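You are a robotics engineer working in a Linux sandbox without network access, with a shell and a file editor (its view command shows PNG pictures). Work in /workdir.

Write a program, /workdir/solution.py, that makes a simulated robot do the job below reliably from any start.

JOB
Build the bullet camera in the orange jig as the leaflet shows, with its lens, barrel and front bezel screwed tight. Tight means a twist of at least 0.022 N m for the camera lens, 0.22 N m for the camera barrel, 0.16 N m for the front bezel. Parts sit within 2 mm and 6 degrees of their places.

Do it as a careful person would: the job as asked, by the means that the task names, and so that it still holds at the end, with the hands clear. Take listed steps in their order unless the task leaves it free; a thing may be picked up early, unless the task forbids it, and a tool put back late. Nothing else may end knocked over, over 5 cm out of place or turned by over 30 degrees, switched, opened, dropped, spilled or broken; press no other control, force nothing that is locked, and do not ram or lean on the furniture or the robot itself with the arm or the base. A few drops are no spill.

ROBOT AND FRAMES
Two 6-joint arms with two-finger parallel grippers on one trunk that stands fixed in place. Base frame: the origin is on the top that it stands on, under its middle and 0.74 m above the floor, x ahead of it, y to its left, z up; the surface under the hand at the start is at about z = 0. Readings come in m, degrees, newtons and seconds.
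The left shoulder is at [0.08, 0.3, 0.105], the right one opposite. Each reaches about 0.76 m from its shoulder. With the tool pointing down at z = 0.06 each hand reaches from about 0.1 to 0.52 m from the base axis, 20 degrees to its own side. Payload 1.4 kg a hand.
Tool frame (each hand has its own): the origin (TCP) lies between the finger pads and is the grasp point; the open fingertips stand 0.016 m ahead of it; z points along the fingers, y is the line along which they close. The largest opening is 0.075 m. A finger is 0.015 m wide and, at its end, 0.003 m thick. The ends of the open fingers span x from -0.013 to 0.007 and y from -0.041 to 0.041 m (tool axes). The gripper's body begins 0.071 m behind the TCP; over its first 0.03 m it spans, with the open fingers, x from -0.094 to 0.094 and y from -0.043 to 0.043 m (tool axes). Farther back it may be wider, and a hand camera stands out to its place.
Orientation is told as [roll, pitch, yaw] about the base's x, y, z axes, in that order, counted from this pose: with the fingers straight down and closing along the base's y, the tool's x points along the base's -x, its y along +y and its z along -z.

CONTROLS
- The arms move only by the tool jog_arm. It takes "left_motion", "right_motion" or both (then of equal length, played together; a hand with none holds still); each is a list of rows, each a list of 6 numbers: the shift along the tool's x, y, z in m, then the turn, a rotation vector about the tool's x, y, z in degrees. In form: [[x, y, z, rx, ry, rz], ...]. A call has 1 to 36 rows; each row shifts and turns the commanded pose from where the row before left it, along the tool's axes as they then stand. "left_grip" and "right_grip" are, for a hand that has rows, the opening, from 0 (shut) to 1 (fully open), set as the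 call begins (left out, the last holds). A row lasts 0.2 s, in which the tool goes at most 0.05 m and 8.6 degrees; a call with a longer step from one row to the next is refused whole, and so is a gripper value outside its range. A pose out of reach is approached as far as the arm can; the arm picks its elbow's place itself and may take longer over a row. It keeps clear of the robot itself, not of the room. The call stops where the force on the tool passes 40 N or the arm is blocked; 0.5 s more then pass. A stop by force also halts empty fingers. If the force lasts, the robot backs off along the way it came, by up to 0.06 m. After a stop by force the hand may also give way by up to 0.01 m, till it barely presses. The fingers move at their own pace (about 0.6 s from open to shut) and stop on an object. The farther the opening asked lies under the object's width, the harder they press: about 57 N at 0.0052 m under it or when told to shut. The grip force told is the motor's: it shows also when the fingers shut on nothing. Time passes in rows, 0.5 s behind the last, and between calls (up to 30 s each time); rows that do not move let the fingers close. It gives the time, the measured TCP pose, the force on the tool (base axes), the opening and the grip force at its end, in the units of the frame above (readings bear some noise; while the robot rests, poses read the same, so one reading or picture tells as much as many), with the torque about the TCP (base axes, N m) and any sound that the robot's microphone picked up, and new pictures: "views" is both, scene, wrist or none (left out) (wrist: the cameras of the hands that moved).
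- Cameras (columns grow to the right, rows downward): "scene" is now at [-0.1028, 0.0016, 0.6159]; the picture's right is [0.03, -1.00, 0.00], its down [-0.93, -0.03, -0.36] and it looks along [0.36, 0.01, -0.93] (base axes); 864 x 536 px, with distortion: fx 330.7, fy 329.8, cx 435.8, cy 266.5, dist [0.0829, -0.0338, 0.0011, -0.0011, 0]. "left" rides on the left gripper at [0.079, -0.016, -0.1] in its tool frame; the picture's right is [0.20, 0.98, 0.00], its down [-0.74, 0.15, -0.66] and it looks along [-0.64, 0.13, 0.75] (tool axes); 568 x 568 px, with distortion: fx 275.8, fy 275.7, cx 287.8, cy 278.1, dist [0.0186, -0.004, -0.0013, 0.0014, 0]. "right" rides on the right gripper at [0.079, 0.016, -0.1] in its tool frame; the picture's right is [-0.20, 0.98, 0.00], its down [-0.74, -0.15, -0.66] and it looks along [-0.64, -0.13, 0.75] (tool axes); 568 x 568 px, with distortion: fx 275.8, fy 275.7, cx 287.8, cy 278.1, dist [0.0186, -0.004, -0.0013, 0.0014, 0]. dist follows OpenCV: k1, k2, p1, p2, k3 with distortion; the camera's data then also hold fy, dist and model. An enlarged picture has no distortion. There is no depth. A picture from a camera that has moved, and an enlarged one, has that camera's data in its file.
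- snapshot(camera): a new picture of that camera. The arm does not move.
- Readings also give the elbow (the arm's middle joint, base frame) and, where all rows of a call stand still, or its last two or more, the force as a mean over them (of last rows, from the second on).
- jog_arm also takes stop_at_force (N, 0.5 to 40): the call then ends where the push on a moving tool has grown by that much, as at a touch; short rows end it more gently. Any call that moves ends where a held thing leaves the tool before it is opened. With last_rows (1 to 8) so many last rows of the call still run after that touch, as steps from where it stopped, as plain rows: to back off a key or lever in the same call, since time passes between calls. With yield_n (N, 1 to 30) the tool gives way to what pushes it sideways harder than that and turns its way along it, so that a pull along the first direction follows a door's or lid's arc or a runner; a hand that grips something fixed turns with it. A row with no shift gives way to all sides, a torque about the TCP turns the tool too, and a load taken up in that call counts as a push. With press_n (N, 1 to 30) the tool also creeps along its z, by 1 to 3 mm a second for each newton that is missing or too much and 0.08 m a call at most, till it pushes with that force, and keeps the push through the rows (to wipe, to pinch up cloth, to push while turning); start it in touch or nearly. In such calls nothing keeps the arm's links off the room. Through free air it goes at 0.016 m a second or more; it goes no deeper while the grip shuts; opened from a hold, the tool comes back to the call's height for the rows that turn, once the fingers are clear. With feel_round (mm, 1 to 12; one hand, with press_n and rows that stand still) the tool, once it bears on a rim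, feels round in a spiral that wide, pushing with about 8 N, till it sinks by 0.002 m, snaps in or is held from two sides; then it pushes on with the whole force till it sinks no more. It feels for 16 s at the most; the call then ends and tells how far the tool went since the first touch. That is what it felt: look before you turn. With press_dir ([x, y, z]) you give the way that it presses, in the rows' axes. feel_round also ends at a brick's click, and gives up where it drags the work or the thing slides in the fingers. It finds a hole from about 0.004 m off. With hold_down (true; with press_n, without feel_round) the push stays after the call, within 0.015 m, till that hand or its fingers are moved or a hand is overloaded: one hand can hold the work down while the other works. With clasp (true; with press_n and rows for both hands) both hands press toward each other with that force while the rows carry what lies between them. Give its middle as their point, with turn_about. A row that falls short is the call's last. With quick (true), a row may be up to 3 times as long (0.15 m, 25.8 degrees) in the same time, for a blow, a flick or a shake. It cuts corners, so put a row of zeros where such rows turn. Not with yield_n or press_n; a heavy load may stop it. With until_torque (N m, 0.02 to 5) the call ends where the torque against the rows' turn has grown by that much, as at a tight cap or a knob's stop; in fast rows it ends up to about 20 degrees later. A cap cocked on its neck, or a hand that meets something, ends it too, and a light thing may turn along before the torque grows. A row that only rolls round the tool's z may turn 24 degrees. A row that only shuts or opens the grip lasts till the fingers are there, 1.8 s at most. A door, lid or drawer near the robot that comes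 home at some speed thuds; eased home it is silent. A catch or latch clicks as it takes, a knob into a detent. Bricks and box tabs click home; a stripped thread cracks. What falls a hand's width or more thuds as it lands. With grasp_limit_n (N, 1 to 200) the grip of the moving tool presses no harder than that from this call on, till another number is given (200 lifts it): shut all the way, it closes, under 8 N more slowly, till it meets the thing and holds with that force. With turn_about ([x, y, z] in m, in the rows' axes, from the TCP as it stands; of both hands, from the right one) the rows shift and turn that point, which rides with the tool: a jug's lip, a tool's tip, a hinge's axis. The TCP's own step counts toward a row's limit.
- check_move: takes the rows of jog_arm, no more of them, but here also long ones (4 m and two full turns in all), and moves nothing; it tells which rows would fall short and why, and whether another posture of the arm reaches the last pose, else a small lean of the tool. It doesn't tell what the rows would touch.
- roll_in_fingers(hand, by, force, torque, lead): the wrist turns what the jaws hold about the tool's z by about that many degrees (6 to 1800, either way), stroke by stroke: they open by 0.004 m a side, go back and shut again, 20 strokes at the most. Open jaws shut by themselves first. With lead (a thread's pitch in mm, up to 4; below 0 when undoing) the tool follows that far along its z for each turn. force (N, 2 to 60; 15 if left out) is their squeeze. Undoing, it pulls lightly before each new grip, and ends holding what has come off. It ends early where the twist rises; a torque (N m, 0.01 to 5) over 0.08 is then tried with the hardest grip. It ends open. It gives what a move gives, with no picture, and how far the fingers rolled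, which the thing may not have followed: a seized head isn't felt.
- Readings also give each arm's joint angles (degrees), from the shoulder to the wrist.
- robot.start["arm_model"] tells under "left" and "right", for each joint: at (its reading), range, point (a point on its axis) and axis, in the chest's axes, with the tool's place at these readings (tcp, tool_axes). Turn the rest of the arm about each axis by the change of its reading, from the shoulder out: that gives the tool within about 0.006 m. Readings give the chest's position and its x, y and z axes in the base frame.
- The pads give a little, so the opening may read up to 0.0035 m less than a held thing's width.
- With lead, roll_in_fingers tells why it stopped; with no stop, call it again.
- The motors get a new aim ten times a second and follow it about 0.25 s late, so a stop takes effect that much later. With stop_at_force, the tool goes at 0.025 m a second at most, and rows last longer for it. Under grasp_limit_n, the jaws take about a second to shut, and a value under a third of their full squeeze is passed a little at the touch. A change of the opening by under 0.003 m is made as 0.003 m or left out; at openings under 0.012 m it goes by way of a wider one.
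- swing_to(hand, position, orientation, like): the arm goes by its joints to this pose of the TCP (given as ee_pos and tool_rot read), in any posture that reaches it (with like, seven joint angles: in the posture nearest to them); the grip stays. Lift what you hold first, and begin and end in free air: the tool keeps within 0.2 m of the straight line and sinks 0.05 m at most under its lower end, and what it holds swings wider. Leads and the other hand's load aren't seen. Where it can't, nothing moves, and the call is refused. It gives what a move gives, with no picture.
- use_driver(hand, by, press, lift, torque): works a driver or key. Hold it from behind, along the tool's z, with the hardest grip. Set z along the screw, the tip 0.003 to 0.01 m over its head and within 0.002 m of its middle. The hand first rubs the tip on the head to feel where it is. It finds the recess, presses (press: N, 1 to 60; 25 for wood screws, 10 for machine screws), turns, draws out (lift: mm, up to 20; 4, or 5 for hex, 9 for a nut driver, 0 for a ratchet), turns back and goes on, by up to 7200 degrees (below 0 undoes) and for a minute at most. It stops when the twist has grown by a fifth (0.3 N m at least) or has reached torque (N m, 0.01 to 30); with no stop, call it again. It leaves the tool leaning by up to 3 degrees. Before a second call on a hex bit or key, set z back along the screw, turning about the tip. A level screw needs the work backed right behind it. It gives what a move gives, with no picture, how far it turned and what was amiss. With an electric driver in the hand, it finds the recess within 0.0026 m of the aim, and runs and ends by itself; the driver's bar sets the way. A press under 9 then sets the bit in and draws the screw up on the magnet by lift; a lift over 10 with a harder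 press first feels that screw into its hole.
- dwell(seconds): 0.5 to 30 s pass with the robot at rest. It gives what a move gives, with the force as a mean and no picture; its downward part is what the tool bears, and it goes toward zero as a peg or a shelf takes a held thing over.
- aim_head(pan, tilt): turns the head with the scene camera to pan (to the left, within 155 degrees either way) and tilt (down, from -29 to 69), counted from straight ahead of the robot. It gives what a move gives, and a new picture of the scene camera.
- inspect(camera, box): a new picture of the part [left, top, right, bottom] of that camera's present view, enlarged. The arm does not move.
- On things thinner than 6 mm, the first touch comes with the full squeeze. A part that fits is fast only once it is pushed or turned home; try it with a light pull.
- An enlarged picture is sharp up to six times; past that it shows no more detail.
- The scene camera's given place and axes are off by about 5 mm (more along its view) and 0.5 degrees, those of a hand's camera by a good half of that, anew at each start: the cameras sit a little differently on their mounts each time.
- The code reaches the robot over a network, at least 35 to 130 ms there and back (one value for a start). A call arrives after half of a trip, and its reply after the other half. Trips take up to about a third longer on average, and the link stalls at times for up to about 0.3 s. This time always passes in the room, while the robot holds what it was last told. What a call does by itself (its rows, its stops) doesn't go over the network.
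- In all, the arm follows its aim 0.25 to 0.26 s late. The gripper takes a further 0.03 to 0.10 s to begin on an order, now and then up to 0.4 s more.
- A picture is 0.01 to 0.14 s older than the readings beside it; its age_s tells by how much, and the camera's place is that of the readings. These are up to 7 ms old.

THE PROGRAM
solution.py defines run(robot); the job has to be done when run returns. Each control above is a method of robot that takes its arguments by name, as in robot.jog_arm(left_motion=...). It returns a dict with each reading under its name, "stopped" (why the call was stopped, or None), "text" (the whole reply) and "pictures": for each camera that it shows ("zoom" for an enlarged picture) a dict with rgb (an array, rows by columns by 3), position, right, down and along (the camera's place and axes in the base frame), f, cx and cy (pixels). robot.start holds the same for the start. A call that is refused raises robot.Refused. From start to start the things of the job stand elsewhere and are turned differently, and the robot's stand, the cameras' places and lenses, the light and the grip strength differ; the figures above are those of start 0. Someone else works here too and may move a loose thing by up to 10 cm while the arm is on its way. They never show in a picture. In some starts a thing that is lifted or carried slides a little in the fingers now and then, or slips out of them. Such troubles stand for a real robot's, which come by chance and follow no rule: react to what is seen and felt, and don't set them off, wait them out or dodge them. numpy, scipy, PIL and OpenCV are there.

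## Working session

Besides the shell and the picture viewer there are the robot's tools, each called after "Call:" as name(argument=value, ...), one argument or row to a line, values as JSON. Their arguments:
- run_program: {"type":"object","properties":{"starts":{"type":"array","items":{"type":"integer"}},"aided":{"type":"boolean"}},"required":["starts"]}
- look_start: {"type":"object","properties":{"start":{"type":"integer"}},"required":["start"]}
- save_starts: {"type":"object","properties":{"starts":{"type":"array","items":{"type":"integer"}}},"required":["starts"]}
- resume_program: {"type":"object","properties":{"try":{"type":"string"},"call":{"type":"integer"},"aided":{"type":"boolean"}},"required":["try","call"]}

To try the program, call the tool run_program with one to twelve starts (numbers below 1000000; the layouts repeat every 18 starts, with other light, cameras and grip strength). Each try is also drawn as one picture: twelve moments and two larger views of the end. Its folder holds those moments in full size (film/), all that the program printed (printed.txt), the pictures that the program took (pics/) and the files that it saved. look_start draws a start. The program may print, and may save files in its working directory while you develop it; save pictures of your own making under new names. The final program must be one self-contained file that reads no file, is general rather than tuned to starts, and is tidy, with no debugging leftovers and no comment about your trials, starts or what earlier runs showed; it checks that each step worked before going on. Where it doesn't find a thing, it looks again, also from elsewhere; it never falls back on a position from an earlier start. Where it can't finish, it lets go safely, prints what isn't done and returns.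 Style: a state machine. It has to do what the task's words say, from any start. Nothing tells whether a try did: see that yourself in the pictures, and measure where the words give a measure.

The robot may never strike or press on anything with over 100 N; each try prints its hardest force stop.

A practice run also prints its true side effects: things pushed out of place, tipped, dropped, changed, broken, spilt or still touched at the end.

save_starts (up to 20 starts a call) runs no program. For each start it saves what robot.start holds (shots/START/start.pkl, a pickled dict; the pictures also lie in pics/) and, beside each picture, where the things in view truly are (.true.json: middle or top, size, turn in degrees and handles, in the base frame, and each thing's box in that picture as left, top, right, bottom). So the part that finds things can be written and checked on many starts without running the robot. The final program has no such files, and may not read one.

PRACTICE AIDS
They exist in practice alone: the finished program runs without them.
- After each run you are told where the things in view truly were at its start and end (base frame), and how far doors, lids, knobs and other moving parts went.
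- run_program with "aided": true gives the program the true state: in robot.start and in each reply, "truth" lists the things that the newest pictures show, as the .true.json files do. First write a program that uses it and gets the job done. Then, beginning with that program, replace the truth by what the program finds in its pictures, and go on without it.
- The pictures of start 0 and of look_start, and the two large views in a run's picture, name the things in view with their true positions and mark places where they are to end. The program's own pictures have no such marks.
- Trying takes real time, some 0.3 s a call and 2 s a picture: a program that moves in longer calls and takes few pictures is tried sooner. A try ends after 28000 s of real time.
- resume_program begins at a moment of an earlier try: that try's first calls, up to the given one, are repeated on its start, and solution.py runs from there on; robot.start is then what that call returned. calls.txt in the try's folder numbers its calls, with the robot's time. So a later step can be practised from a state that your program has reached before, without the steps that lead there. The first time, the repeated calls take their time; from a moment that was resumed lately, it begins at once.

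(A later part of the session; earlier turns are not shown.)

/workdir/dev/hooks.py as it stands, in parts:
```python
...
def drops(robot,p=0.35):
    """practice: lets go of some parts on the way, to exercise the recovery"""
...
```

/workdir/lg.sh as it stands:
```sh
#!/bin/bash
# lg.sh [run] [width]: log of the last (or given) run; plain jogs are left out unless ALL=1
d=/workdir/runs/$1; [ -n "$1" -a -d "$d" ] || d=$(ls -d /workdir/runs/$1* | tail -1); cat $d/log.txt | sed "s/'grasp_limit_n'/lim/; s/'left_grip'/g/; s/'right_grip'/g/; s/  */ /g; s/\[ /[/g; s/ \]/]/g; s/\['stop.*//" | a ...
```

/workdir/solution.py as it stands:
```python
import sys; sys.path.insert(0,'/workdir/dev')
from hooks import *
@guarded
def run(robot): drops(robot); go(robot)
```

Call:
run_program(
  starts=[64,65,66,67,68,70,76,79,87],
  aided=true,
)

```text
start 64: the program ran to its end; ended at 1567 s after 916 calls; force stops 0; side effects: none; picture: runs/049_start64/film.png
truly, at the start (base frame, m): tail cap middle [0.389, -0.106, 0.039], turned -26.0 degrees; sealing ring middle [0.296, 0.307, 0.018], turned -96.0 degrees; power board middle [0.204, 0.228, 0.021], turned -96.0 degrees; sensor board middle [0.375, 0.039, 0.007], turned -68.0 degrees; diode ring middle [0.287, 0.219, 0.019], turned -96.0 degrees; lens hood middle [0.207, 0.08, 0.009], turned 81.0 degrees; brass spacer middle [0.111, -0.101, 0.006], turned 99.0 degrees; nylon spacer middle [0.214, 0.018, 0.007], turned -37.0 degrees; brass spacer middle [0.14, 0.084, 0.006], turned -100.0 degrees; nylon spacer middle [0.457, -0.108, 0.007], turned 22.0 degrees; camera lens middle [0.241, -0.179, 0.024], turned 87.0 degrees; camera barrel middle [0.407, -0.207, 0.033], turned 78.0 degrees; front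 bezel middle [0.413, 0.163, 0.007], turned -17.0 degrees; ribbed parts board middle [0.25, 0.268, 0.008], turned -96.0 degrees; leaflet middle [0.581, 0.139, 0.133], turned -88.0 degrees; peg board middle [0.268, -0.13, 0.008], turned -93.0 degrees
truly, at the end (base frame, m): tail cap middle [0.278, 0.08, 0.049], turned 88.0 degrees; sealing ring middle [0.278, 0.08, 0.035], turned -80.0 degrees; camera barrel middle [0.278, 0.08, 0.069], turned 127.0 degrees; front bezel middle [0.278, 0.08, 0.102], turned -66.0 degrees; pink fuse middle [0.246, 0.618, 0.017], turned -90.0 degrees; red fuse middle [0.246, 0.576, 0.017], turned -90.0 degrees; purple fuse middle [0.246, 0.534, 0.017], turned -90.0 degrees; fuse stand middle [0.278, 0.555, 0.008], turned -90.0 degrees; output plug middle [0.31, 0.618, 0.019], turned -90.0 degrees; orange fuse middle [0.246, 0.492, 0.017], turned -90.0 degrees; output plug middle [0.31, 0.576, 0.019], turned -90.0 degrees; output plug middle [0.31, 0.534, 0.019], turned -90.0 degrees; output plug middle [0.31, 0.492, 0.019], turned -90.0 degrees; power unit chassis middle [0.313, 0.8, 0.011], turned -90.0 degrees; blue relay middle [0.398, 0.59, 0.018], turned -82.0 degrees; ribbed parts board middle [0.25, 0.268, 0.008], turned -96.0 degrees
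Setback: the left arm was stopped: practice drop.
Setback: the left arm was stopped: practice drop.
Setback: the diode ring lies otherwise than it seemed to.
The camera is built.

start 65: the program ran to its end; ended at 963 s after 689 calls; force stops 0; side effects: none; picture: runs/049_start65/film.png
truly, at the start (base frame, m): tail cap middle [0.469, -0.063, 0.039], turned 174.0 degrees; sealing ring middle [0.391, 0.357, 0.018], turned -100.0 degrees; power board middle [0.294, 0.285, 0.021], turned -100.0 degrees; sensor board middle [0.176, 0.066, 0.007], turned 101.0 degrees; diode ring middle [0.377, 0.271, 0.019], turned -100.0 degrees; lens hood middle [0.341, 0.034, 0.009], turned 17.0 degrees; brass spacer middle [0.418, -0.125, 0.006], turned 31.0 degrees; nylon spacer middle [0.111, -0.113, 0.007], turned -95.0 degrees; brass spacer middle [0.488, 0.097, 0.006], turned 136.0 degrees; nylon spacer middle [0.352, 0.171, 0.007], turned 96.0 degrees; camera lens middle [0.222, -0.131, 0.024], turned 87.0 degrees; camera barrel middle [0.386, -0.226, 0.033], turned 61.0 degrees; front bezel middle [0.354, -0.039, 0.007], turned 38.0 degrees; ribbed parts board middle [0.343, 0.321, 0.008], turned -100.0 degrees; peg board middle [0.248, -0.082, 0.008], turned -93.0 degrees; leaflet middle [0.623, 0.088, 0.133], turned -91.0 degrees
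truly, at the end (base frame, m): tail cap middle [0.344, 0.093, 0.022], turned -73.0 degrees; sealing ring middle [0.391, 0.357, 0.018], turned -100.0 degrees; power board middle [0.294, 0.285, 0.021], turned -100.0 degrees; sensor board middle [0.176, 0.066, 0.007], turned 101.0 degrees; diode ring middle [0.377, 0.271, 0.019], turned -100.0 degrees; lens hood middle [0.341, 0.034, 0.009], turned 17.0 degrees; brass spacer middle [0.418, -0.125, 0.006], turned 31.0 degrees; nylon spacer middle [0.111, -0.113, 0.007], turned -95.0 degrees; brass spacer middle [0.488, 0.097, 0.006], turned 136.0 degrees; nylon spacer middle [0.352, 0.171, 0.007], turned 96.0 degrees; camera lens middle [0.222, -0.131, 0.024], turned 87.0 degrees; camera barrel middle [0.386, -0.226, 0.033], turned 61.0 degrees; front bezel middle [0.354, -0.039, 0.007], turned 38.0 degrees; pink fuse middle [0.246, 0.618, 0.017], turned -90.0 degrees; red fuse middle [0.246, 0.576, 0.017], turned -90.0 degrees; purple fuse middle [0.246, 0.534, 0.017], turned -90.0 degrees
Setback: the tail cap lies otherwise than it seemed to.
Setback: the left arm was stopped: practice drop.
Setback: the tail cap is not where it was.
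Setback: the tail cap was not found.
Setback: the tail cap is not where it was.
Setback: the tail cap is not where it was.
Setback: the tail cap was not found.
Setback: the tail cap is not where it was.
Setback: the tail cap is not where it was.
Setback: the tail cap lies otherwise than it seemed to.
Setback: the tail cap lies otherwise than it seemed to.
Setback: the tail cap is not where it was.
Setback: the tail cap was not found.
Not done: tail cap, sealing ring, power board, brass spacer, brass spacer, sensor board, camera lens, nylon sp

start 66: the program ran to its end; ended at 1748 s after 1153 calls; force stops 0; side effects: none; picture: runs/049_start66/film.png
truly, at the start (base frame, m): tail cap middle [0.371, -0.224, 0.039], turned -65.0 degrees; sealing ring middle [0.398, 0.278, 0.018], turned -109.0 degrees; power board middle [0.29, 0.221, 0.021], turned -109.0 degrees; sensor board middle [0.427, 0.073, 0.021], turned 75.0 degrees; diode ring middle [0.369, 0.194, 0.019], turned -109.0 degrees; lens hood middle [0.402, -0.012, 0.009], turned -19.0 degrees; brass spacer middle [0.452, -0.202, 0.006], turned 0.0 degrees; nylon spacer middle [0.479, 0.087, 0.007], turned -33.0 degrees; brass spacer middle [0.105, 0.032, 0.006], turned 148.0 degrees; nylon spacer middle [0.37, -0.05, 0.007], turned 24.0 degrees; camera lens middle [0.243, -0.187, 0.024], turned 94.0 degrees; camera barrel middle [0.433, -0.109, 0.033], turned -156.0 degrees; front bezel middle [0.412, 0.09, 0.007], turned 108.0 degrees; ribbed parts board middle [0.344, 0.25, 0.008], turned -109.0 degrees; output plug middle [0.31, 0.442, 0.019], turned -90.0 degrees; peg board middle [0.263, -0.135, 0.008], turned -86.0 degrees
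truly, at the end (base frame, m): tail cap middle [0.278, 0.03, 0.049], turned -92.0 degrees; sealing ring middle [0.278, 0.03, 0.035], turned 136.0 degrees; power board middle [0.278, 0.03, 0.054], turned -92.0 degrees; sensor board middle [0.278, 0.03, 0.069], turned -93.0 degrees; diode ring middle [0.278, 0.03, 0.081], turned -92.0 degrees; nylon spacer middle [0.277, 0.013, 0.071], turned -59.0 degrees; camera barrel middle [0.278, 0.03, 0.069], turned -131.0 degrees; front bezel middle [0.278, 0.03, 0.102], turned 50.0 degrees; pink fuse middle [0.246, 0.568, 0.017], turned -90.0 degrees; red fuse middle [0.246, 0.526, 0.017], turned -90.0 degrees; purple fuse middle [0.246, 0.484, 0.017], turned -90.0 degrees; output plug middle [0.31, 0.568, 0.019], turned -90.0 degrees; fuse stand middle [0.278, 0.505, 0.008], turned -90.0 degrees; output plug middle [0.31, 0.526, 0.019], turned -90.0 degrees; power unit chassis middle [0.313, 0.75, 0.011], turned -90.0 degrees; orange fuse middle [0.246, 0.442, 0.017], turned -90.0 degrees
Setback: the right arm was stopped: practice drop.
Setback: the brass spacer was not found.
Setback: the fingers did not get round the sensor board.
Setback: the right arm was stopped: practice drop.
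Setback: the left arm was stopped: practice drop.
The camera is built.

start 67: the program ran to its end; ended at 985 s after 445 calls; force stops 0; side effects: none; picture: runs/049_start67/film.png
truly, at the start (base frame, m): tail cap middle [0.172, 0.071, 0.039], turned 177.0 degrees; sealing ring middle [0.41, 0.233, 0.018], turned -91.0 degrees; power board middle [0.324, 0.147, 0.021], turned -91.0 degrees; sensor board middle [0.393, 0.059, 0.007], turned 98.0 degrees; diode ring middle [0.408, 0.145, 0.019], turned -91.0 degrees; lens hood middle [0.342, -0.01, 0.009], turned -118.0 degrees; brass spacer middle [0.55, -0.307, 0.006], turned -164.0 degrees; nylon spacer middle [0.4, -0.167, 0.007], turned 18.0 degrees; brass spacer middle [0.366, -0.142, 0.006], turned -79.0 degrees; nylon spacer middle [0.338, 0.065, 0.007], turned 17.0 degrees; camera lens middle [0.187, -0.189, 0.011], turned -170.0 degrees; camera barrel middle [0.415, -0.309, 0.033], turned 107.0 degrees; front bezel middle [0.318, -0.211, 0.007], turned -70.0 degrees; ribbed parts board middle [0.367, 0.19, 0.008], turned -91.0 degrees; output plug middle [0.31, 0.392, 0.019], turned -90.0 degrees; output plug middle [0.31, 0.434, 0.019], turned -90.0 degrees
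truly, at the end (base frame, m): tail cap middle [0.278, -0.02, 0.049], turned 90.0 degrees; sealing ring middle [0.278, -0.02, 0.035], turned 177.0 degrees; power board middle [0.278, -0.02, 0.054], turned -90.0 degrees; sensor board middle [0.393, 0.059, 0.007], turned 98.0 degrees; diode ring middle [0.408, 0.145, 0.019], turned -92.0 degrees; lens hood middle [0.342, -0.01, 0.009], turned -118.0 degrees; brass spacer middle [0.278, -0.004, 0.057], turned 22.0 degrees; nylon spacer middle [0.4, -0.167, 0.007], turned 18.0 degrees; brass spacer middle [0.376, -0.103, 0.005], turned -67.0 degrees; nylon spacer middle [0.338, 0.065, 0.007], turned 17.0 degrees; camera lens middle [0.187, -0.189, 0.011], turned -170.0 degrees; camera barrel middle [0.415, -0.309, 0.033], turned 107.0 degrees; front bezel middle [0.318, -0.211, 0.007], turned -70.0 degrees; pink fuse middle [0.246, 0.518, 0.017], turned -90.0 degrees; power unit chassis middle [0.313, 0.7, 0.011], turned -90.0 degrees; red fuse middle [0.246, 0.476, 0.017], turned -90.0 degrees
Setback: the left arm was stopped: practice drop.
Setback: the right arm was stopped: practice drop.
Setback: the right arm was stopped: practice drop.
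Setback: there is no way to take the brass spacer.
Setback: there is no way to take the brass spacer.
Setback: there is no way to take the brass spacer.
Setback: there is no way to take the brass spacer.
Setback: there is no way to take the brass spacer.
Setback: there is no way to take the brass spacer.
Setback: there is no way to take the brass spacer.
Setback: there is no way to take the brass spacer.
Setback: there is no way to take the brass spacer.
Setback: there is no way to take the brass spacer.
Setback: there is no way to take the brass spacer.
Setback: there is no way to take the brass spacer.
Not done: brass spacer, sensor board, camera lens, nylon spacer, nylon spacer, diode ring, lens hood, camera b

start 68: the program ran to its end; ended at 1670 s after 963 calls; force stops 0; side effects: none; picture: runs/049_start68/film.png
truly, at the start (base frame, m): tail cap middle [0.444, 0.141, 0.039], turned -126.0 degrees; sealing ring middle [0.278, 0.172, 0.018], turned -78.0 degrees; power board middle [0.214, 0.068, 0.021], turned -78.0 degrees; sensor board middle [0.308, 0.228, 0.013], turned -162.0 degrees; diode ring middle [0.297, 0.086, 0.019], turned -78.0 degrees; lens hood middle [0.194, -0.083, 0.009], turned -85.0 degrees; brass spacer middle [0.51, -0.244, 0.006], turned 45.0 degrees; nylon spacer middle [0.317, -0.101, 0.013], turned 118.0 degrees; brass spacer middle [0.131, -0.116, 0.006], turned -45.0 degrees; nylon spacer middle [0.252, -0.027, 0.013], turned 137.0 degrees; camera lens middle [0.378, -0.342, 0.015], turned -13.0 degrees; camera barrel middle [0.469, -0.317, 0.033], turned 114.0 degrees; front bezel middle [0.403, -0.202, 0.007], turned -132.0 degrees; output plug middle [0.31, 0.342, 0.019], turned -90.0 degrees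; output plug middle [0.31, 0.384, 0.019], turned -90.0 degrees; peg board middle [0.278, -0.26, 0.008], turned -90.0 degrees
truly, at the end (base frame, m): tail cap middle [0.278, -0.07, 0.049], turned -92.0 degrees; sealing ring middle [0.278, -0.069, 0.035], turned -47.0 degrees; sensor board middle [0.278, -0.07, 0.069], turned 88.0 degrees; camera barrel middle [0.278, -0.07, 0.069], turned 165.0 degrees; front bezel middle [0.278, -0.07, 0.102], turned 1.0 degrees; power unit chassis middle [0.313, 0.65, 0.011], turned -90.0 degrees; pink fuse middle [0.246, 0.468, 0.017], turned -90.0 degrees; red fuse middle [0.246, 0.426, 0.017], turned -90.0 degrees; output plug middle [0.31, 0.468, 0.019], turned -90.0 degrees; output plug middle [0.31, 0.426, 0.019], turned -90.0 degrees; purple fuse middle [0.246, 0.384, 0.017], turned -90.0 degrees; fuse stand middle [0.278, 0.405, 0.008], turned -90.0 degrees; output plug middle [0.31, 0.384, 0.019], turned -90.0 degrees; orange fuse middle [0.246, 0.342, 0.017], turned -90.0 degrees; blue relay middle [0.398, 0.44, 0.018], turned -82.0 degrees; output plug middle [0.31, 0.342, 0.019], turned -90.0 degrees
Setback: the left arm was stopped: practice drop.
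Setback: the tail cap lies otherwise than it seemed to.
Setback: the sensor board lies otherwise than it seemed to.
The sensor board was set aside.
Setback: the right arm was stopped: practice drop.
The camera lens was set aside.
Setback: the right arm was stopped: practice drop.
The camera is built.

start 70: the program ran to its end; ended at 1700 s after 1041 calls; force stops 0; side effects: none; picture: runs/049_start70/film.png
truly, at the start (base frame, m): tail cap middle [0.161, 0.076, 0.039], turned 9.0 degrees; sealing ring middle [0.445, 0.334, 0.018], turned -87.0 degrees; power board middle [0.366, 0.241, 0.021], turned -87.0 degrees; sensor board middle [0.323, 0.153, 0.01], turned 79.0 degrees; diode ring middle [0.45, 0.246, 0.019], turned -87.0 degrees; lens hood middle [0.19, -0.162, 0.009], turned 8.0 degrees; brass spacer middle [0.194, 0.018, 0.006], turned -179.0 degrees; nylon spacer middle [0.325, -0.252, 0.007], turned 104.0 degrees; brass spacer middle [0.076, 0.08, 0.006], turned -24.0 degrees; nylon spacer middle [0.356, -0.24, 0.007], turned 135.0 degrees; camera lens middle [0.329, -0.126, 0.023], turned -113.0 degrees; camera barrel middle [0.422, -0.22, 0.033], turned -129.0 degrees; front bezel middle [0.421, 0.131, 0.007], turned -154.0 degrees; ribbed parts board middle [0.406, 0.287, 0.008], turned -87.0 degrees; peg board middle [0.36, -0.064, 0.008], turned -105.0 degrees; purple fuse middle [0.246, 0.534, 0.017], turned -90.0 degrees
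truly, at the end (base frame, m): tail cap middle [0.278, 0.08, 0.049], turned 88.0 degrees; sealing ring middle [0.278, 0.079, 0.035], turned -49.0 degrees; power board middle [0.278, 0.08, 0.054], turned -92.0 degrees; sensor board middle [0.278, 0.08, 0.069], turned -92.0 degrees; diode ring middle [0.278, 0.08, 0.081], turned 88.0 degrees; camera barrel middle [0.278, 0.08, 0.069], turned -94.0 degrees; front bezel middle [0.278, 0.08, 0.102], turned 169.0 degrees; pink fuse middle [0.246, 0.618, 0.017], turned -90.0 degrees; red fuse middle [0.246, 0.576, 0.017], turned -90.0 degrees; purple fuse middle [0.246, 0.534, 0.017], turned -90.0 degrees; fuse stand middle [0.278, 0.555, 0.008], turned -90.0 degrees; output plug middle [0.31, 0.618, 0.019], turned -90.0 degrees; orange fuse middle [0.246, 0.492, 0.017], turned -90.0 degrees; output plug middle [0.31, 0.576, 0.019], turned -90.0 degrees; output plug middle [0.31, 0.534, 0.019], turned -90.0 degrees; output plug middle [0.31, 0.492, 0.019], turned -90.0 degrees
Setback: the left arm was stopped: practice drop.
Setback: the sealing ring does not sit in its place.
Setback: the left arm was stopped: practice drop.
Setback: the left arm was stopped: practice drop.
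Setback: the diode ring lies otherwise than it seemed to.
Setback: the left arm was stopped: practice drop.
Setback: the left arm was stopped: practice drop.
The camera is built.

start 76: the program ran to its end; ended at 1127 s after 1030 calls; force stops 0; side effects: none; picture: runs/049_start76/film.png
truly, at the start (base frame, m): tail cap middle [0.278, -0.142, 0.039], turned -178.0 degrees; sealing ring middle [0.383, 0.222, 0.018], turned -67.0 degrees; power board middle [0.341, 0.108, 0.021], turned -67.0 degrees; sensor board middle [0.337, -0.025, 0.01], turned -176.0 degrees; diode ring middle [0.418, 0.141, 0.019], turned -67.0 degrees; lens hood middle [0.486, -0.35, 0.009], turned 103.0 degrees; brass spacer middle [0.443, -0.117, 0.006], turned 48.0 degrees; nylon spacer middle [0.158, -0.147, 0.007], turned 65.0 degrees; nylon spacer middle [0.168, 0.001, 0.007], turned 65.0 degrees; camera lens middle [0.228, -0.298, 0.023], turned 180.0 degrees; camera barrel middle [0.426, -0.267, 0.033], turned 51.0 degrees; front bezel middle [0.375, -0.145, 0.007], turned 154.0 degrees; output plug middle [0.31, 0.342, 0.019], turned -90.0 degrees; output plug middle [0.31, 0.384, 0.019], turned -90.0 degrees; blue relay middle [0.398, 0.44, 0.018], turned -82.0 degrees; ribbed parts board middle [0.362, 0.165, 0.008], turned -67.0 degrees
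truly, at the end (base frame, m): tail cap middle [0.278, -0.07, 0.049], turned 90.0 degrees; sealing ring middle [0.278, -0.07, 0.035], turned -82.0 degrees; power board middle [0.279, -0.069, 0.054], turned -90.0 degrees; sensor board middle [0.337, -0.025, 0.01], turned -176.0 degrees; diode ring middle [0.418, 0.141, 0.019], turned -67.0 degrees; lens hood middle [0.486, -0.35, 0.009], turned 103.0 degrees; brass spacer middle [0.278, -0.053, 0.057], turned 144.0 degrees; nylon spacer middle [0.158, -0.147, 0.007], turned 65.0 degrees; brass spacer middle [0.094, -0.287, 0.006], turned -96.0 degrees; nylon spacer middle [0.168, 0.001, 0.007], turned 65.0 degrees; camera lens middle [0.228, -0.298, 0.023], turned 180.0 degrees; camera barrel middle [0.426, -0.267, 0.033], turned 51.0 degrees; front bezel middle [0.375, -0.145, 0.007], turned 154.0 degrees; power unit chassis middle [0.313, 0.65, 0.011], turned -90.0 degrees; pink fuse middle [0.246, 0.468, 0.017], turned -90.0 degrees; red fuse middle [0.246, 0.426, 0.017], turned -90.0 degrees
Setback: the left arm was stopped: practice drop.
Setback: the brass spacer is not where it was.
Setback: the brass spacer was not found.
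Setback: there is no way to take the brass spacer.
Setback: there is no way to take the brass spacer.
Setback: the brass spacer is not where it was.
Setback: the brass spacer was not found.
Setback: the brass spacer was not found.
Setback: the brass spacer was not found.
Setback: the brass spacer was not found.
Setback: the brass spacer lies otherwise than it seemed to.
Setback: the brass spacer lies otherwise than it seemed to.
Setback: the fingers did not get round the brass spacer.
Setback: the fingers missed the brass spacer.
Not done: brass spacer, sensor board, camera lens, nylon spacer, nylon spacer, diode ring, lens hood, camera b

start 79: the program ran to its end; ended at 848 s after 284 calls; force stops 0; side effects: none; picture: runs/049_start79/film.png
truly, at the start (base frame, m): tail cap middle [0.114, -0.035, 0.039], turned 127.0 degrees; sealing ring middle [0.34, 0.288, 0.018], turned -97.0 degrees; power board middle [0.245, 0.212, 0.021], turned -97.0 degrees; sensor board middle [0.141, 0.239, 0.007], turned 101.0 degrees; diode ring middle [0.328, 0.201, 0.019], turned -97.0 degrees; lens hood middle [0.184, 0.123, 0.009], turned -154.0 degrees; brass spacer middle [0.102, -0.178, 0.006], turned 74.0 degrees; nylon spacer middle [0.284, -0.298, 0.007], turned -70.0 degrees; brass spacer middle [0.157, -0.099, 0.006], turned -29.0 degrees; nylon spacer middle [0.226, 0.028, 0.017], turned 65.0 degrees; camera lens middle [0.165, -0.211, 0.008], turned -92.0 degrees; camera barrel middle [0.334, -0.229, 0.033], turned 95.0 degrees; front bezel middle [0.391, 0.048, 0.007], turned -101.0 degrees; ribbed parts board middle [0.292, 0.25, 0.008], turned -97.0 degrees; peg board middle [0.232, -0.161, 0.008], turned -94.0 degrees; white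 stock carton middle [0.618, 0.41, 0.04], turned -95.0 degrees
truly, at the end (base frame, m): tail cap middle [0.229, 0.031, 0.049], turned 90.0 degrees; sealing ring middle [0.228, 0.03, 0.035], turned 131.0 degrees; power board middle [0.253, 0.128, 0.005], turned -94.0 degrees; sensor board middle [0.141, 0.239, 0.007], turned 101.0 degrees; diode ring middle [0.328, 0.201, 0.019], turned -97.0 degrees; lens hood middle [0.184, 0.123, 0.009], turned -154.0 degrees; brass spacer middle [0.102, -0.178, 0.006], turned 74.0 degrees; nylon spacer middle [0.284, -0.298, 0.007], turned -70.0 degrees; brass spacer middle [0.157, -0.099, 0.006], turned -29.0 degrees; nylon spacer middle [0.134, 0.043, 0.007], turned -10.0 degrees; camera lens middle [0.165, -0.211, 0.008], turned -92.0 degrees; camera barrel middle [0.334, -0.229, 0.033], turned 95.0 degrees; front bezel middle [0.391, 0.048, 0.007], turned -101.0 degrees; pink fuse middle [0.196, 0.568, 0.017], turned -90.0 degrees; red fuse middle [0.196, 0.526, 0.017], turned -90.0 degrees; output plug middle [0.26, 0.568, 0.019], turned -90.0 degrees
The nylon spacer was set aside.
Setback: the left arm was stopped: practice drop.
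Setback: there is no way to take the power board.
Setback: there is no way to take the power board.
Setback: there is no way to take the power board.
Setback: there is no way to take the power board.
Setback: there is no way to take the power board.
Setback: there is no way to take the power board.
Setback: there is no way to take the power board.
Setback: there is no way to take the power board.
Setback: there is no way to take the power board.
Setback: there is no way to take the power board.
Setback: there is no way to take the power board.
Setback: there is no way to take the power board.
Not done: power board, brass spacer, brass spacer, sensor board, camera lens, nylon spacer, nylon spacer, diod

start 87: the program ran to its end; ended at 1727 s after 1040 calls; force stops 0; side effects: none; picture: runs/049_start87/film.png
truly, at the start (base frame, m): tail cap middle [0.462, -0.149, 0.039], turned 127.0 degrees; sealing ring middle [0.356, 0.188, 0.018], turned -104.0 degrees; power board middle [0.253, 0.124, 0.021], turned -104.0 degrees; sensor board middle [0.299, 0.012, 0.007], turned 10.0 degrees; diode ring middle [0.335, 0.103, 0.019], turned -104.0 degrees; lens hood middle [0.323, -0.114, 0.013], turned 77.0 degrees; brass spacer middle [0.292, -0.358, 0.006], turned -112.0 degrees; nylon spacer middle [0.359, -0.279, 0.007], turned -50.0 degrees; brass spacer middle [0.181, -0.238, 0.014], turned 143.0 degrees; nylon spacer middle [0.191, -0.132, 0.007], turned -69.0 degrees; camera lens middle [0.373, -0.223, 0.015], turned 17.0 degrees; camera barrel middle [0.458, -0.318, 0.033], turned 87.0 degrees; front bezel middle [0.431, -0.027, 0.007], turned -117.0 degrees; output plug middle [0.31, 0.342, 0.019], turned -90.0 degrees; output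 plug middle [0.31, 0.384, 0.019], turned -90.0 degrees; blue relay middle [0.398, 0.44, 0.018], turned -82.0 degrees
truly, at the end (base frame, m): tail cap middle [0.278, -0.07, 0.049], turned 88.0 degrees; sealing ring middle [0.278, -0.07, 0.035], turned -72.0 degrees; camera barrel middle [0.278, -0.07, 0.069], turned 16.0 degrees; front bezel middle [0.278, -0.07, 0.102], turned 33.0 degrees; power unit chassis middle [0.313, 0.65, 0.011], turned -90.0 degrees; pink fuse middle [0.246, 0.468, 0.017], turned -90.0 degrees; red fuse middle [0.246, 0.426, 0.017], turned -90.0 degrees; output plug middle [0.31, 0.468, 0.019], turned -90.0 degrees; purple fuse middle [0.246, 0.384, 0.017], turned -90.0 degrees; output plug middle [0.31, 0.426, 0.019], turned -90.0 degrees; fuse stand middle [0.278, 0.405, 0.008], turned -90.0 degrees; output plug middle [0.31, 0.384, 0.019], turned -90.0 degrees; orange fuse middle [0.246, 0.342, 0.017], turned -90.0 degrees; blue relay middle [0.398, 0.44, 0.018], turned -82.0 degrees; output plug middle [0.31, 0.342, 0.019], turned -90.0 degrees; peg board middle [0.217, -0.248, 0.008], turned -62.0 degrees
Setback: the right arm was stopped: practice drop.
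Setback: the brass spacer lies otherwise than it seemed to.
Setback: the right arm was stopped: practice drop.
Setback: the right arm was stopped: practice drop.
The nylon spacer was set aside.
Setback: the diode ring lies otherwise than it seemed to.
Setback: the right arm was stopped: practice drop.
Setback: the right arm was stopped: practice drop.
Setback: the right arm was stopped: practice drop.
The camera is built.
```

```bash
cd /workdir; for d in runs/049_*; do grep -A4 " DROP " $d/log.txt | grep "DROP\|== recover" | sed 's/  */ /g; s/\[[0-9]*\] //; s/== recover [0-9]* [a-z]* [a-z]* . [0-9]*s/->/' | paste - - | sed "s/^/$(basename $d | cut -c10-) /" | cut -c1-140; done
```

```text
64 DROP sealing ring [304. 281. 92.]	-> [304. 272. 14.] t8 y-115.0
64 DROP brass spacer [200. -43. 68.]	-> [200. -45. 6.] t0 y92.0 | [279. 96. 57.] t0 y-111.0
65 DROP tail cap [441. 44. 51.]	-> [348. 84. 23.] t107 y-74.0
66 DROP brass spacer [ 452. -203. 83.]	-> [ 454. -198. 6.] t0 y2.0 | [105. 32. 6.] t0 y148.0
66 DROP camera lens [ 269. -127. 103.]	-> [ 273. -123. 23.] t0 y110.0
66 DROP nylon spacer [481. 84. 83.]	-> [480. 87. 7.] t0 y-33.0 | [279. 46. 71.] t0 y98.0
67 DROP sealing ring [381. 140. 118.]	-> [374. 133. 18.] t16 y-72.0
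67 DROP brass spacer [ 357. -115. 87.]	-> [ 550. -307. 6.] t0 y-164.0 | [ 354. -113. 6.] t0 y-64.0
67 DROP brass spacer [ 356. -112. 83.]	-> [278. -4. 57.] t0 y22.0 | [ 376. -103. 5.] t90 y-67.0
68 DROP tail cap [371. 12. 41.]	-> [395. -12. 37.] t64 y-97.0
68 DROP camera lens [ 385. -295. 119.]	-> [ 401. -282. 9.] t90 y-73.0
68 DROP front bezel [ 400. -185. 121.]	-> [ 393. -180. 7.] t0 y-124.0
70 DROP tail cap [158. 76. 40.]	-> [174. 74. 39.] t0 y21.0
70 DROP brass spacer [218. 52. 87.]	-> [232. 51. 6.] t0 y172.0 | [76. 80. 6.] t0 y-24.0
70 DROP diode ring [392. 175. 123.]	-> [402. 173. 11.] t21 y-92.0
70 DROP lens hood [ 180. -164. 83.]	-> [ 267. -158. 9.] t0 y-9.0
70 DROP front bezel [392. 120. 120.]	-> [400. 118. 7.] t0 y-160.0
76 DROP sealing ring [377. 161. 123.]	-> [380. 159. 18.] t16 y-61.0
79 DROP power board [245. 137. 126.]	-> [253. 128. 5.] t0 y-94.0
87 DROP brass spacer [ 191. -230. 91.]	-> [ 292. -358. 6.] t0 y-112.0 | [ 193. -230. 14.] t0 y153.0
87 DROP brass spacer [ 222. -205. 65.]	-> [279. -54. 57.] t0 y-94.0 | [ 224. -205. 14.] t0 y-177.0
87 DROP nylon spacer [ 207. -110. 94.]	-> [ 359. -279. 7.] t0 y-50.0 | [ 206. -120. 5.] t89 y-26.0
87 DROP lens hood [ 317. -107. 121.]	-> [323. 4. 15.] t61 y86.0
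87 DROP camera barrel [ 460. -320. 89.]	-> [ 398. -315. 33.] t84 y87.0
87 DROP front bezel [376. -33. 126.]	-> [368. -39. 7.] t1 y-103.0
```

```bash
cd /workdir; ./lg.sh 049_start67 150 | grep -B8 -A3 -m2 "no way" | grep "see\|plan\|SAY" | tail -9; echo;  ./lg.sh 049_start76 150 | grep -A3000 "== approach 4" | grep "SAY\|plan\|see . brass\|== grasp" | cut -c1-130 | head -48
```

```text
[381] plan brass spacer inf 13.9s None
[381] plan brass spacer inf 10.8s None
[381] plan brass spacer inf 8.0s None
[381] plan brass spacer inf 13.8s None
[381] plan brass spacer inf 16.5s None
[381] plan brass spacer inf 9.4s None
[384] see r nylon spacer ok s0.92 v1.00 m0.4 [0.3 1.1 -1.1] [401.8 -168.7 0.4] t0.1 y0.0 #166
[385] see r brass spacer ok s0.82 v1.00 m0.4 [-0.5 -0.7 2.] [384.3 -102.6 4.9] t89.7 y-66.8 #167
[385] SAY Setback: there is no way to take the brass spacer.

[289] plan brass spacer inf 3.2s None
[289] plan brass spacer inf 2.3s None
[296] SAY Setback: the brass spacer is not where it was.
[411] SAY Setback: the brass spacer was not found.
[444] plan brass spacer inf 4.0s None
[444] plan brass spacer inf 2.1s None
[447] see r brass spacer ok s0.87 v1.00 m0.3 [-0.5 0.7 -1.7] [130.8 -321.5 0.4] t0.4 y0.0 #239
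[447] SAY Setback: there is no way to take the brass spacer.
[449] plan brass spacer inf 6.0s None
[449] plan brass spacer inf 6.1s None
[452] see r brass spacer ok s0.84 v0.71 m0.9 [1.6 1.7 -0.5] [132.2 -321.3 0.1] t0.3 y0.0 #240
[452] SAY Setback: there is no way to take the brass spacer.
[454] plan brass spacer 14.0 7.9s ('right', '', 'lean 30', '[-48. 2. 141. 64. -7. 17.]', '[20. 1. 126. 48. -30. 97.]')
[458] see r brass spacer NO s0.06 v0.96 m1.6 [0.8 -0.6 -5.3] [132.1 -321.2 0.] t0.0 y0.0 #241
[459] SAY Setback: the brass spacer is not where it was.
[573] SAY Setback: the brass spacer was not found.
[686] SAY Setback: the brass spacer was not found.
[795] SAY Setback: the brass spacer was not found.
[908] SAY Setback: the brass spacer was not found.
[986] see r brass spacer ok s0.84 v0.52 m2.6 [-10. 4.2 -20.7] [521.7 -229.4 4.4] t25.9 y52.3 #616
[986] plan brass spacer 11.3 4.4s ('right', '', 'lean 48', '[10. 34. 83. 39. 5. 10.]', '[32. -20. 143. 16. -31. -31.]')
[990] see r brass spacer ok s0.74 v0.78 m11.3 [-22.2 8.7 0.3] [519.3 -251.8 11.] t37.4 y56.4 #617
[990] SAY Setback: the brass spacer lies otherwise than it seemed to.
[992] plan brass spacer 15.5 1.9s ('right', '', 'lean 61', '[7. 33. 85. 36. 3. 7.]', '[26. -24. 154. -3. -41. -28.]')
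[996] see r brass spacer ok s0.75 v0.98 m11.7 [-18.4 16.9 -2.] [521. -272. 25.4] t38.6 y56.9 #618
[996] SAY Setback: the brass spacer lies otherwise than it seemed to.
[998] plan brass spacer 19.4 1.6s ('right', '', 'lean 61', '[9. 36. 77. 45. 17. 16.]', '[26. -24. 154. -3. -41. -28.]')
[1002] see r brass spacer ok s0.71 v1.00 m1.3 [-0.2 0.8 3.6] [522.9 -273.1 25.8] t39.7 y57.2 #619
[1003] == grasp 4 brass spacer r 2756s [278. -53. 57.] t0 y144.0 | [94. -287. 6.] t0 y-96.0
[1005] see r brass spacer ok s0.77 v1.00 m2.6 [0.8 -0.9 1.5] [523.7 -273.3 24.7] t39.3 y57.1 #620
[1009] SAY Setback: the fingers did not get round the brass spacer.
[1011] plan brass spacer 24.0 1.8s ('right', '', 'lean 61', '[4. 35. 78. 43. 2. 4.]', '[26. -24. 154. -3. -41. -28.]')
[1015] see r brass spacer ok s0.74 v1.00 m1.1 [-0.7 2.1 0.7] [525.2 -274.3 26.] t39.2 y57.1 #621
[1016] == grasp 4 brass spacer r 2771s [278. -53. 57.] t0 y144.0 | [94. -287. 6.] t0 y-96.0
[1018] see r brass spacer ok s0.75 v1.00 m5.9 [-2. -0.5 0.6] [524.9 -276.2 25.3] t38.2 y56.8 #622
[1026] SAY Setback: the fingers missed the brass spacer.
[1030] SAY Not done: brass spacer, sensor board, camera lens, nylon spacer, nylon spacer, diode ring, lens hood, camera barrel, fr
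```

```bash
cd /workdir; ls; cat build.sh; cat full.sh; wc src/*.py; ls runs | tail -12
```

```text
build.sh
dev
full.sh
lg.sh
mont.py
pics
rep.py
runs
shots
sm.sh
solution.py
src
start0
t.py
v.sh
#!/bin/bash
cd /workdir; cat src/*.py > dev/main.py; python3 -c "import sys; sys.path.insert(0,'dev'); import main"
#!/bin/bash
# full.sh [run call [until]]: dev solution that runs the whole job, or from a checkpoint
cd /workdir; ./build.sh; a=""; [ -n "$1" ] && a=",('$1',$2)"
cat > solution.py <<EOT
import sys; sys.path.insert(0,'/workdir/dev')
from hooks import *
${3:+until($3)}
@guarded
def run(robot): go(robot$a)
EOT
   119    445   3387 src/a_geom.py
   160    991   7937 src/b1_shape.py
   160    946   6907 src/b2_kinds.py
   111    704   5712 src/c_arm.py
   171   1242  10577 src/d_vision.py
   107    679   5258 src/e_search.py
   117    436   4337 src/f_belief.py
   225   1087  10402 src/g_hand.py
   199   1323  10890 src/h_scene.py
   229   1552  12804 src/i_plan.py
   559   2719  26769 src/j_job.py
  2157  12124 104980 total
048_start63
048_start69
048_start71
049_start64
049_start65
049_start66
049_start67
049_start68
049_start70
049_start76
049_start79
049_start87
```

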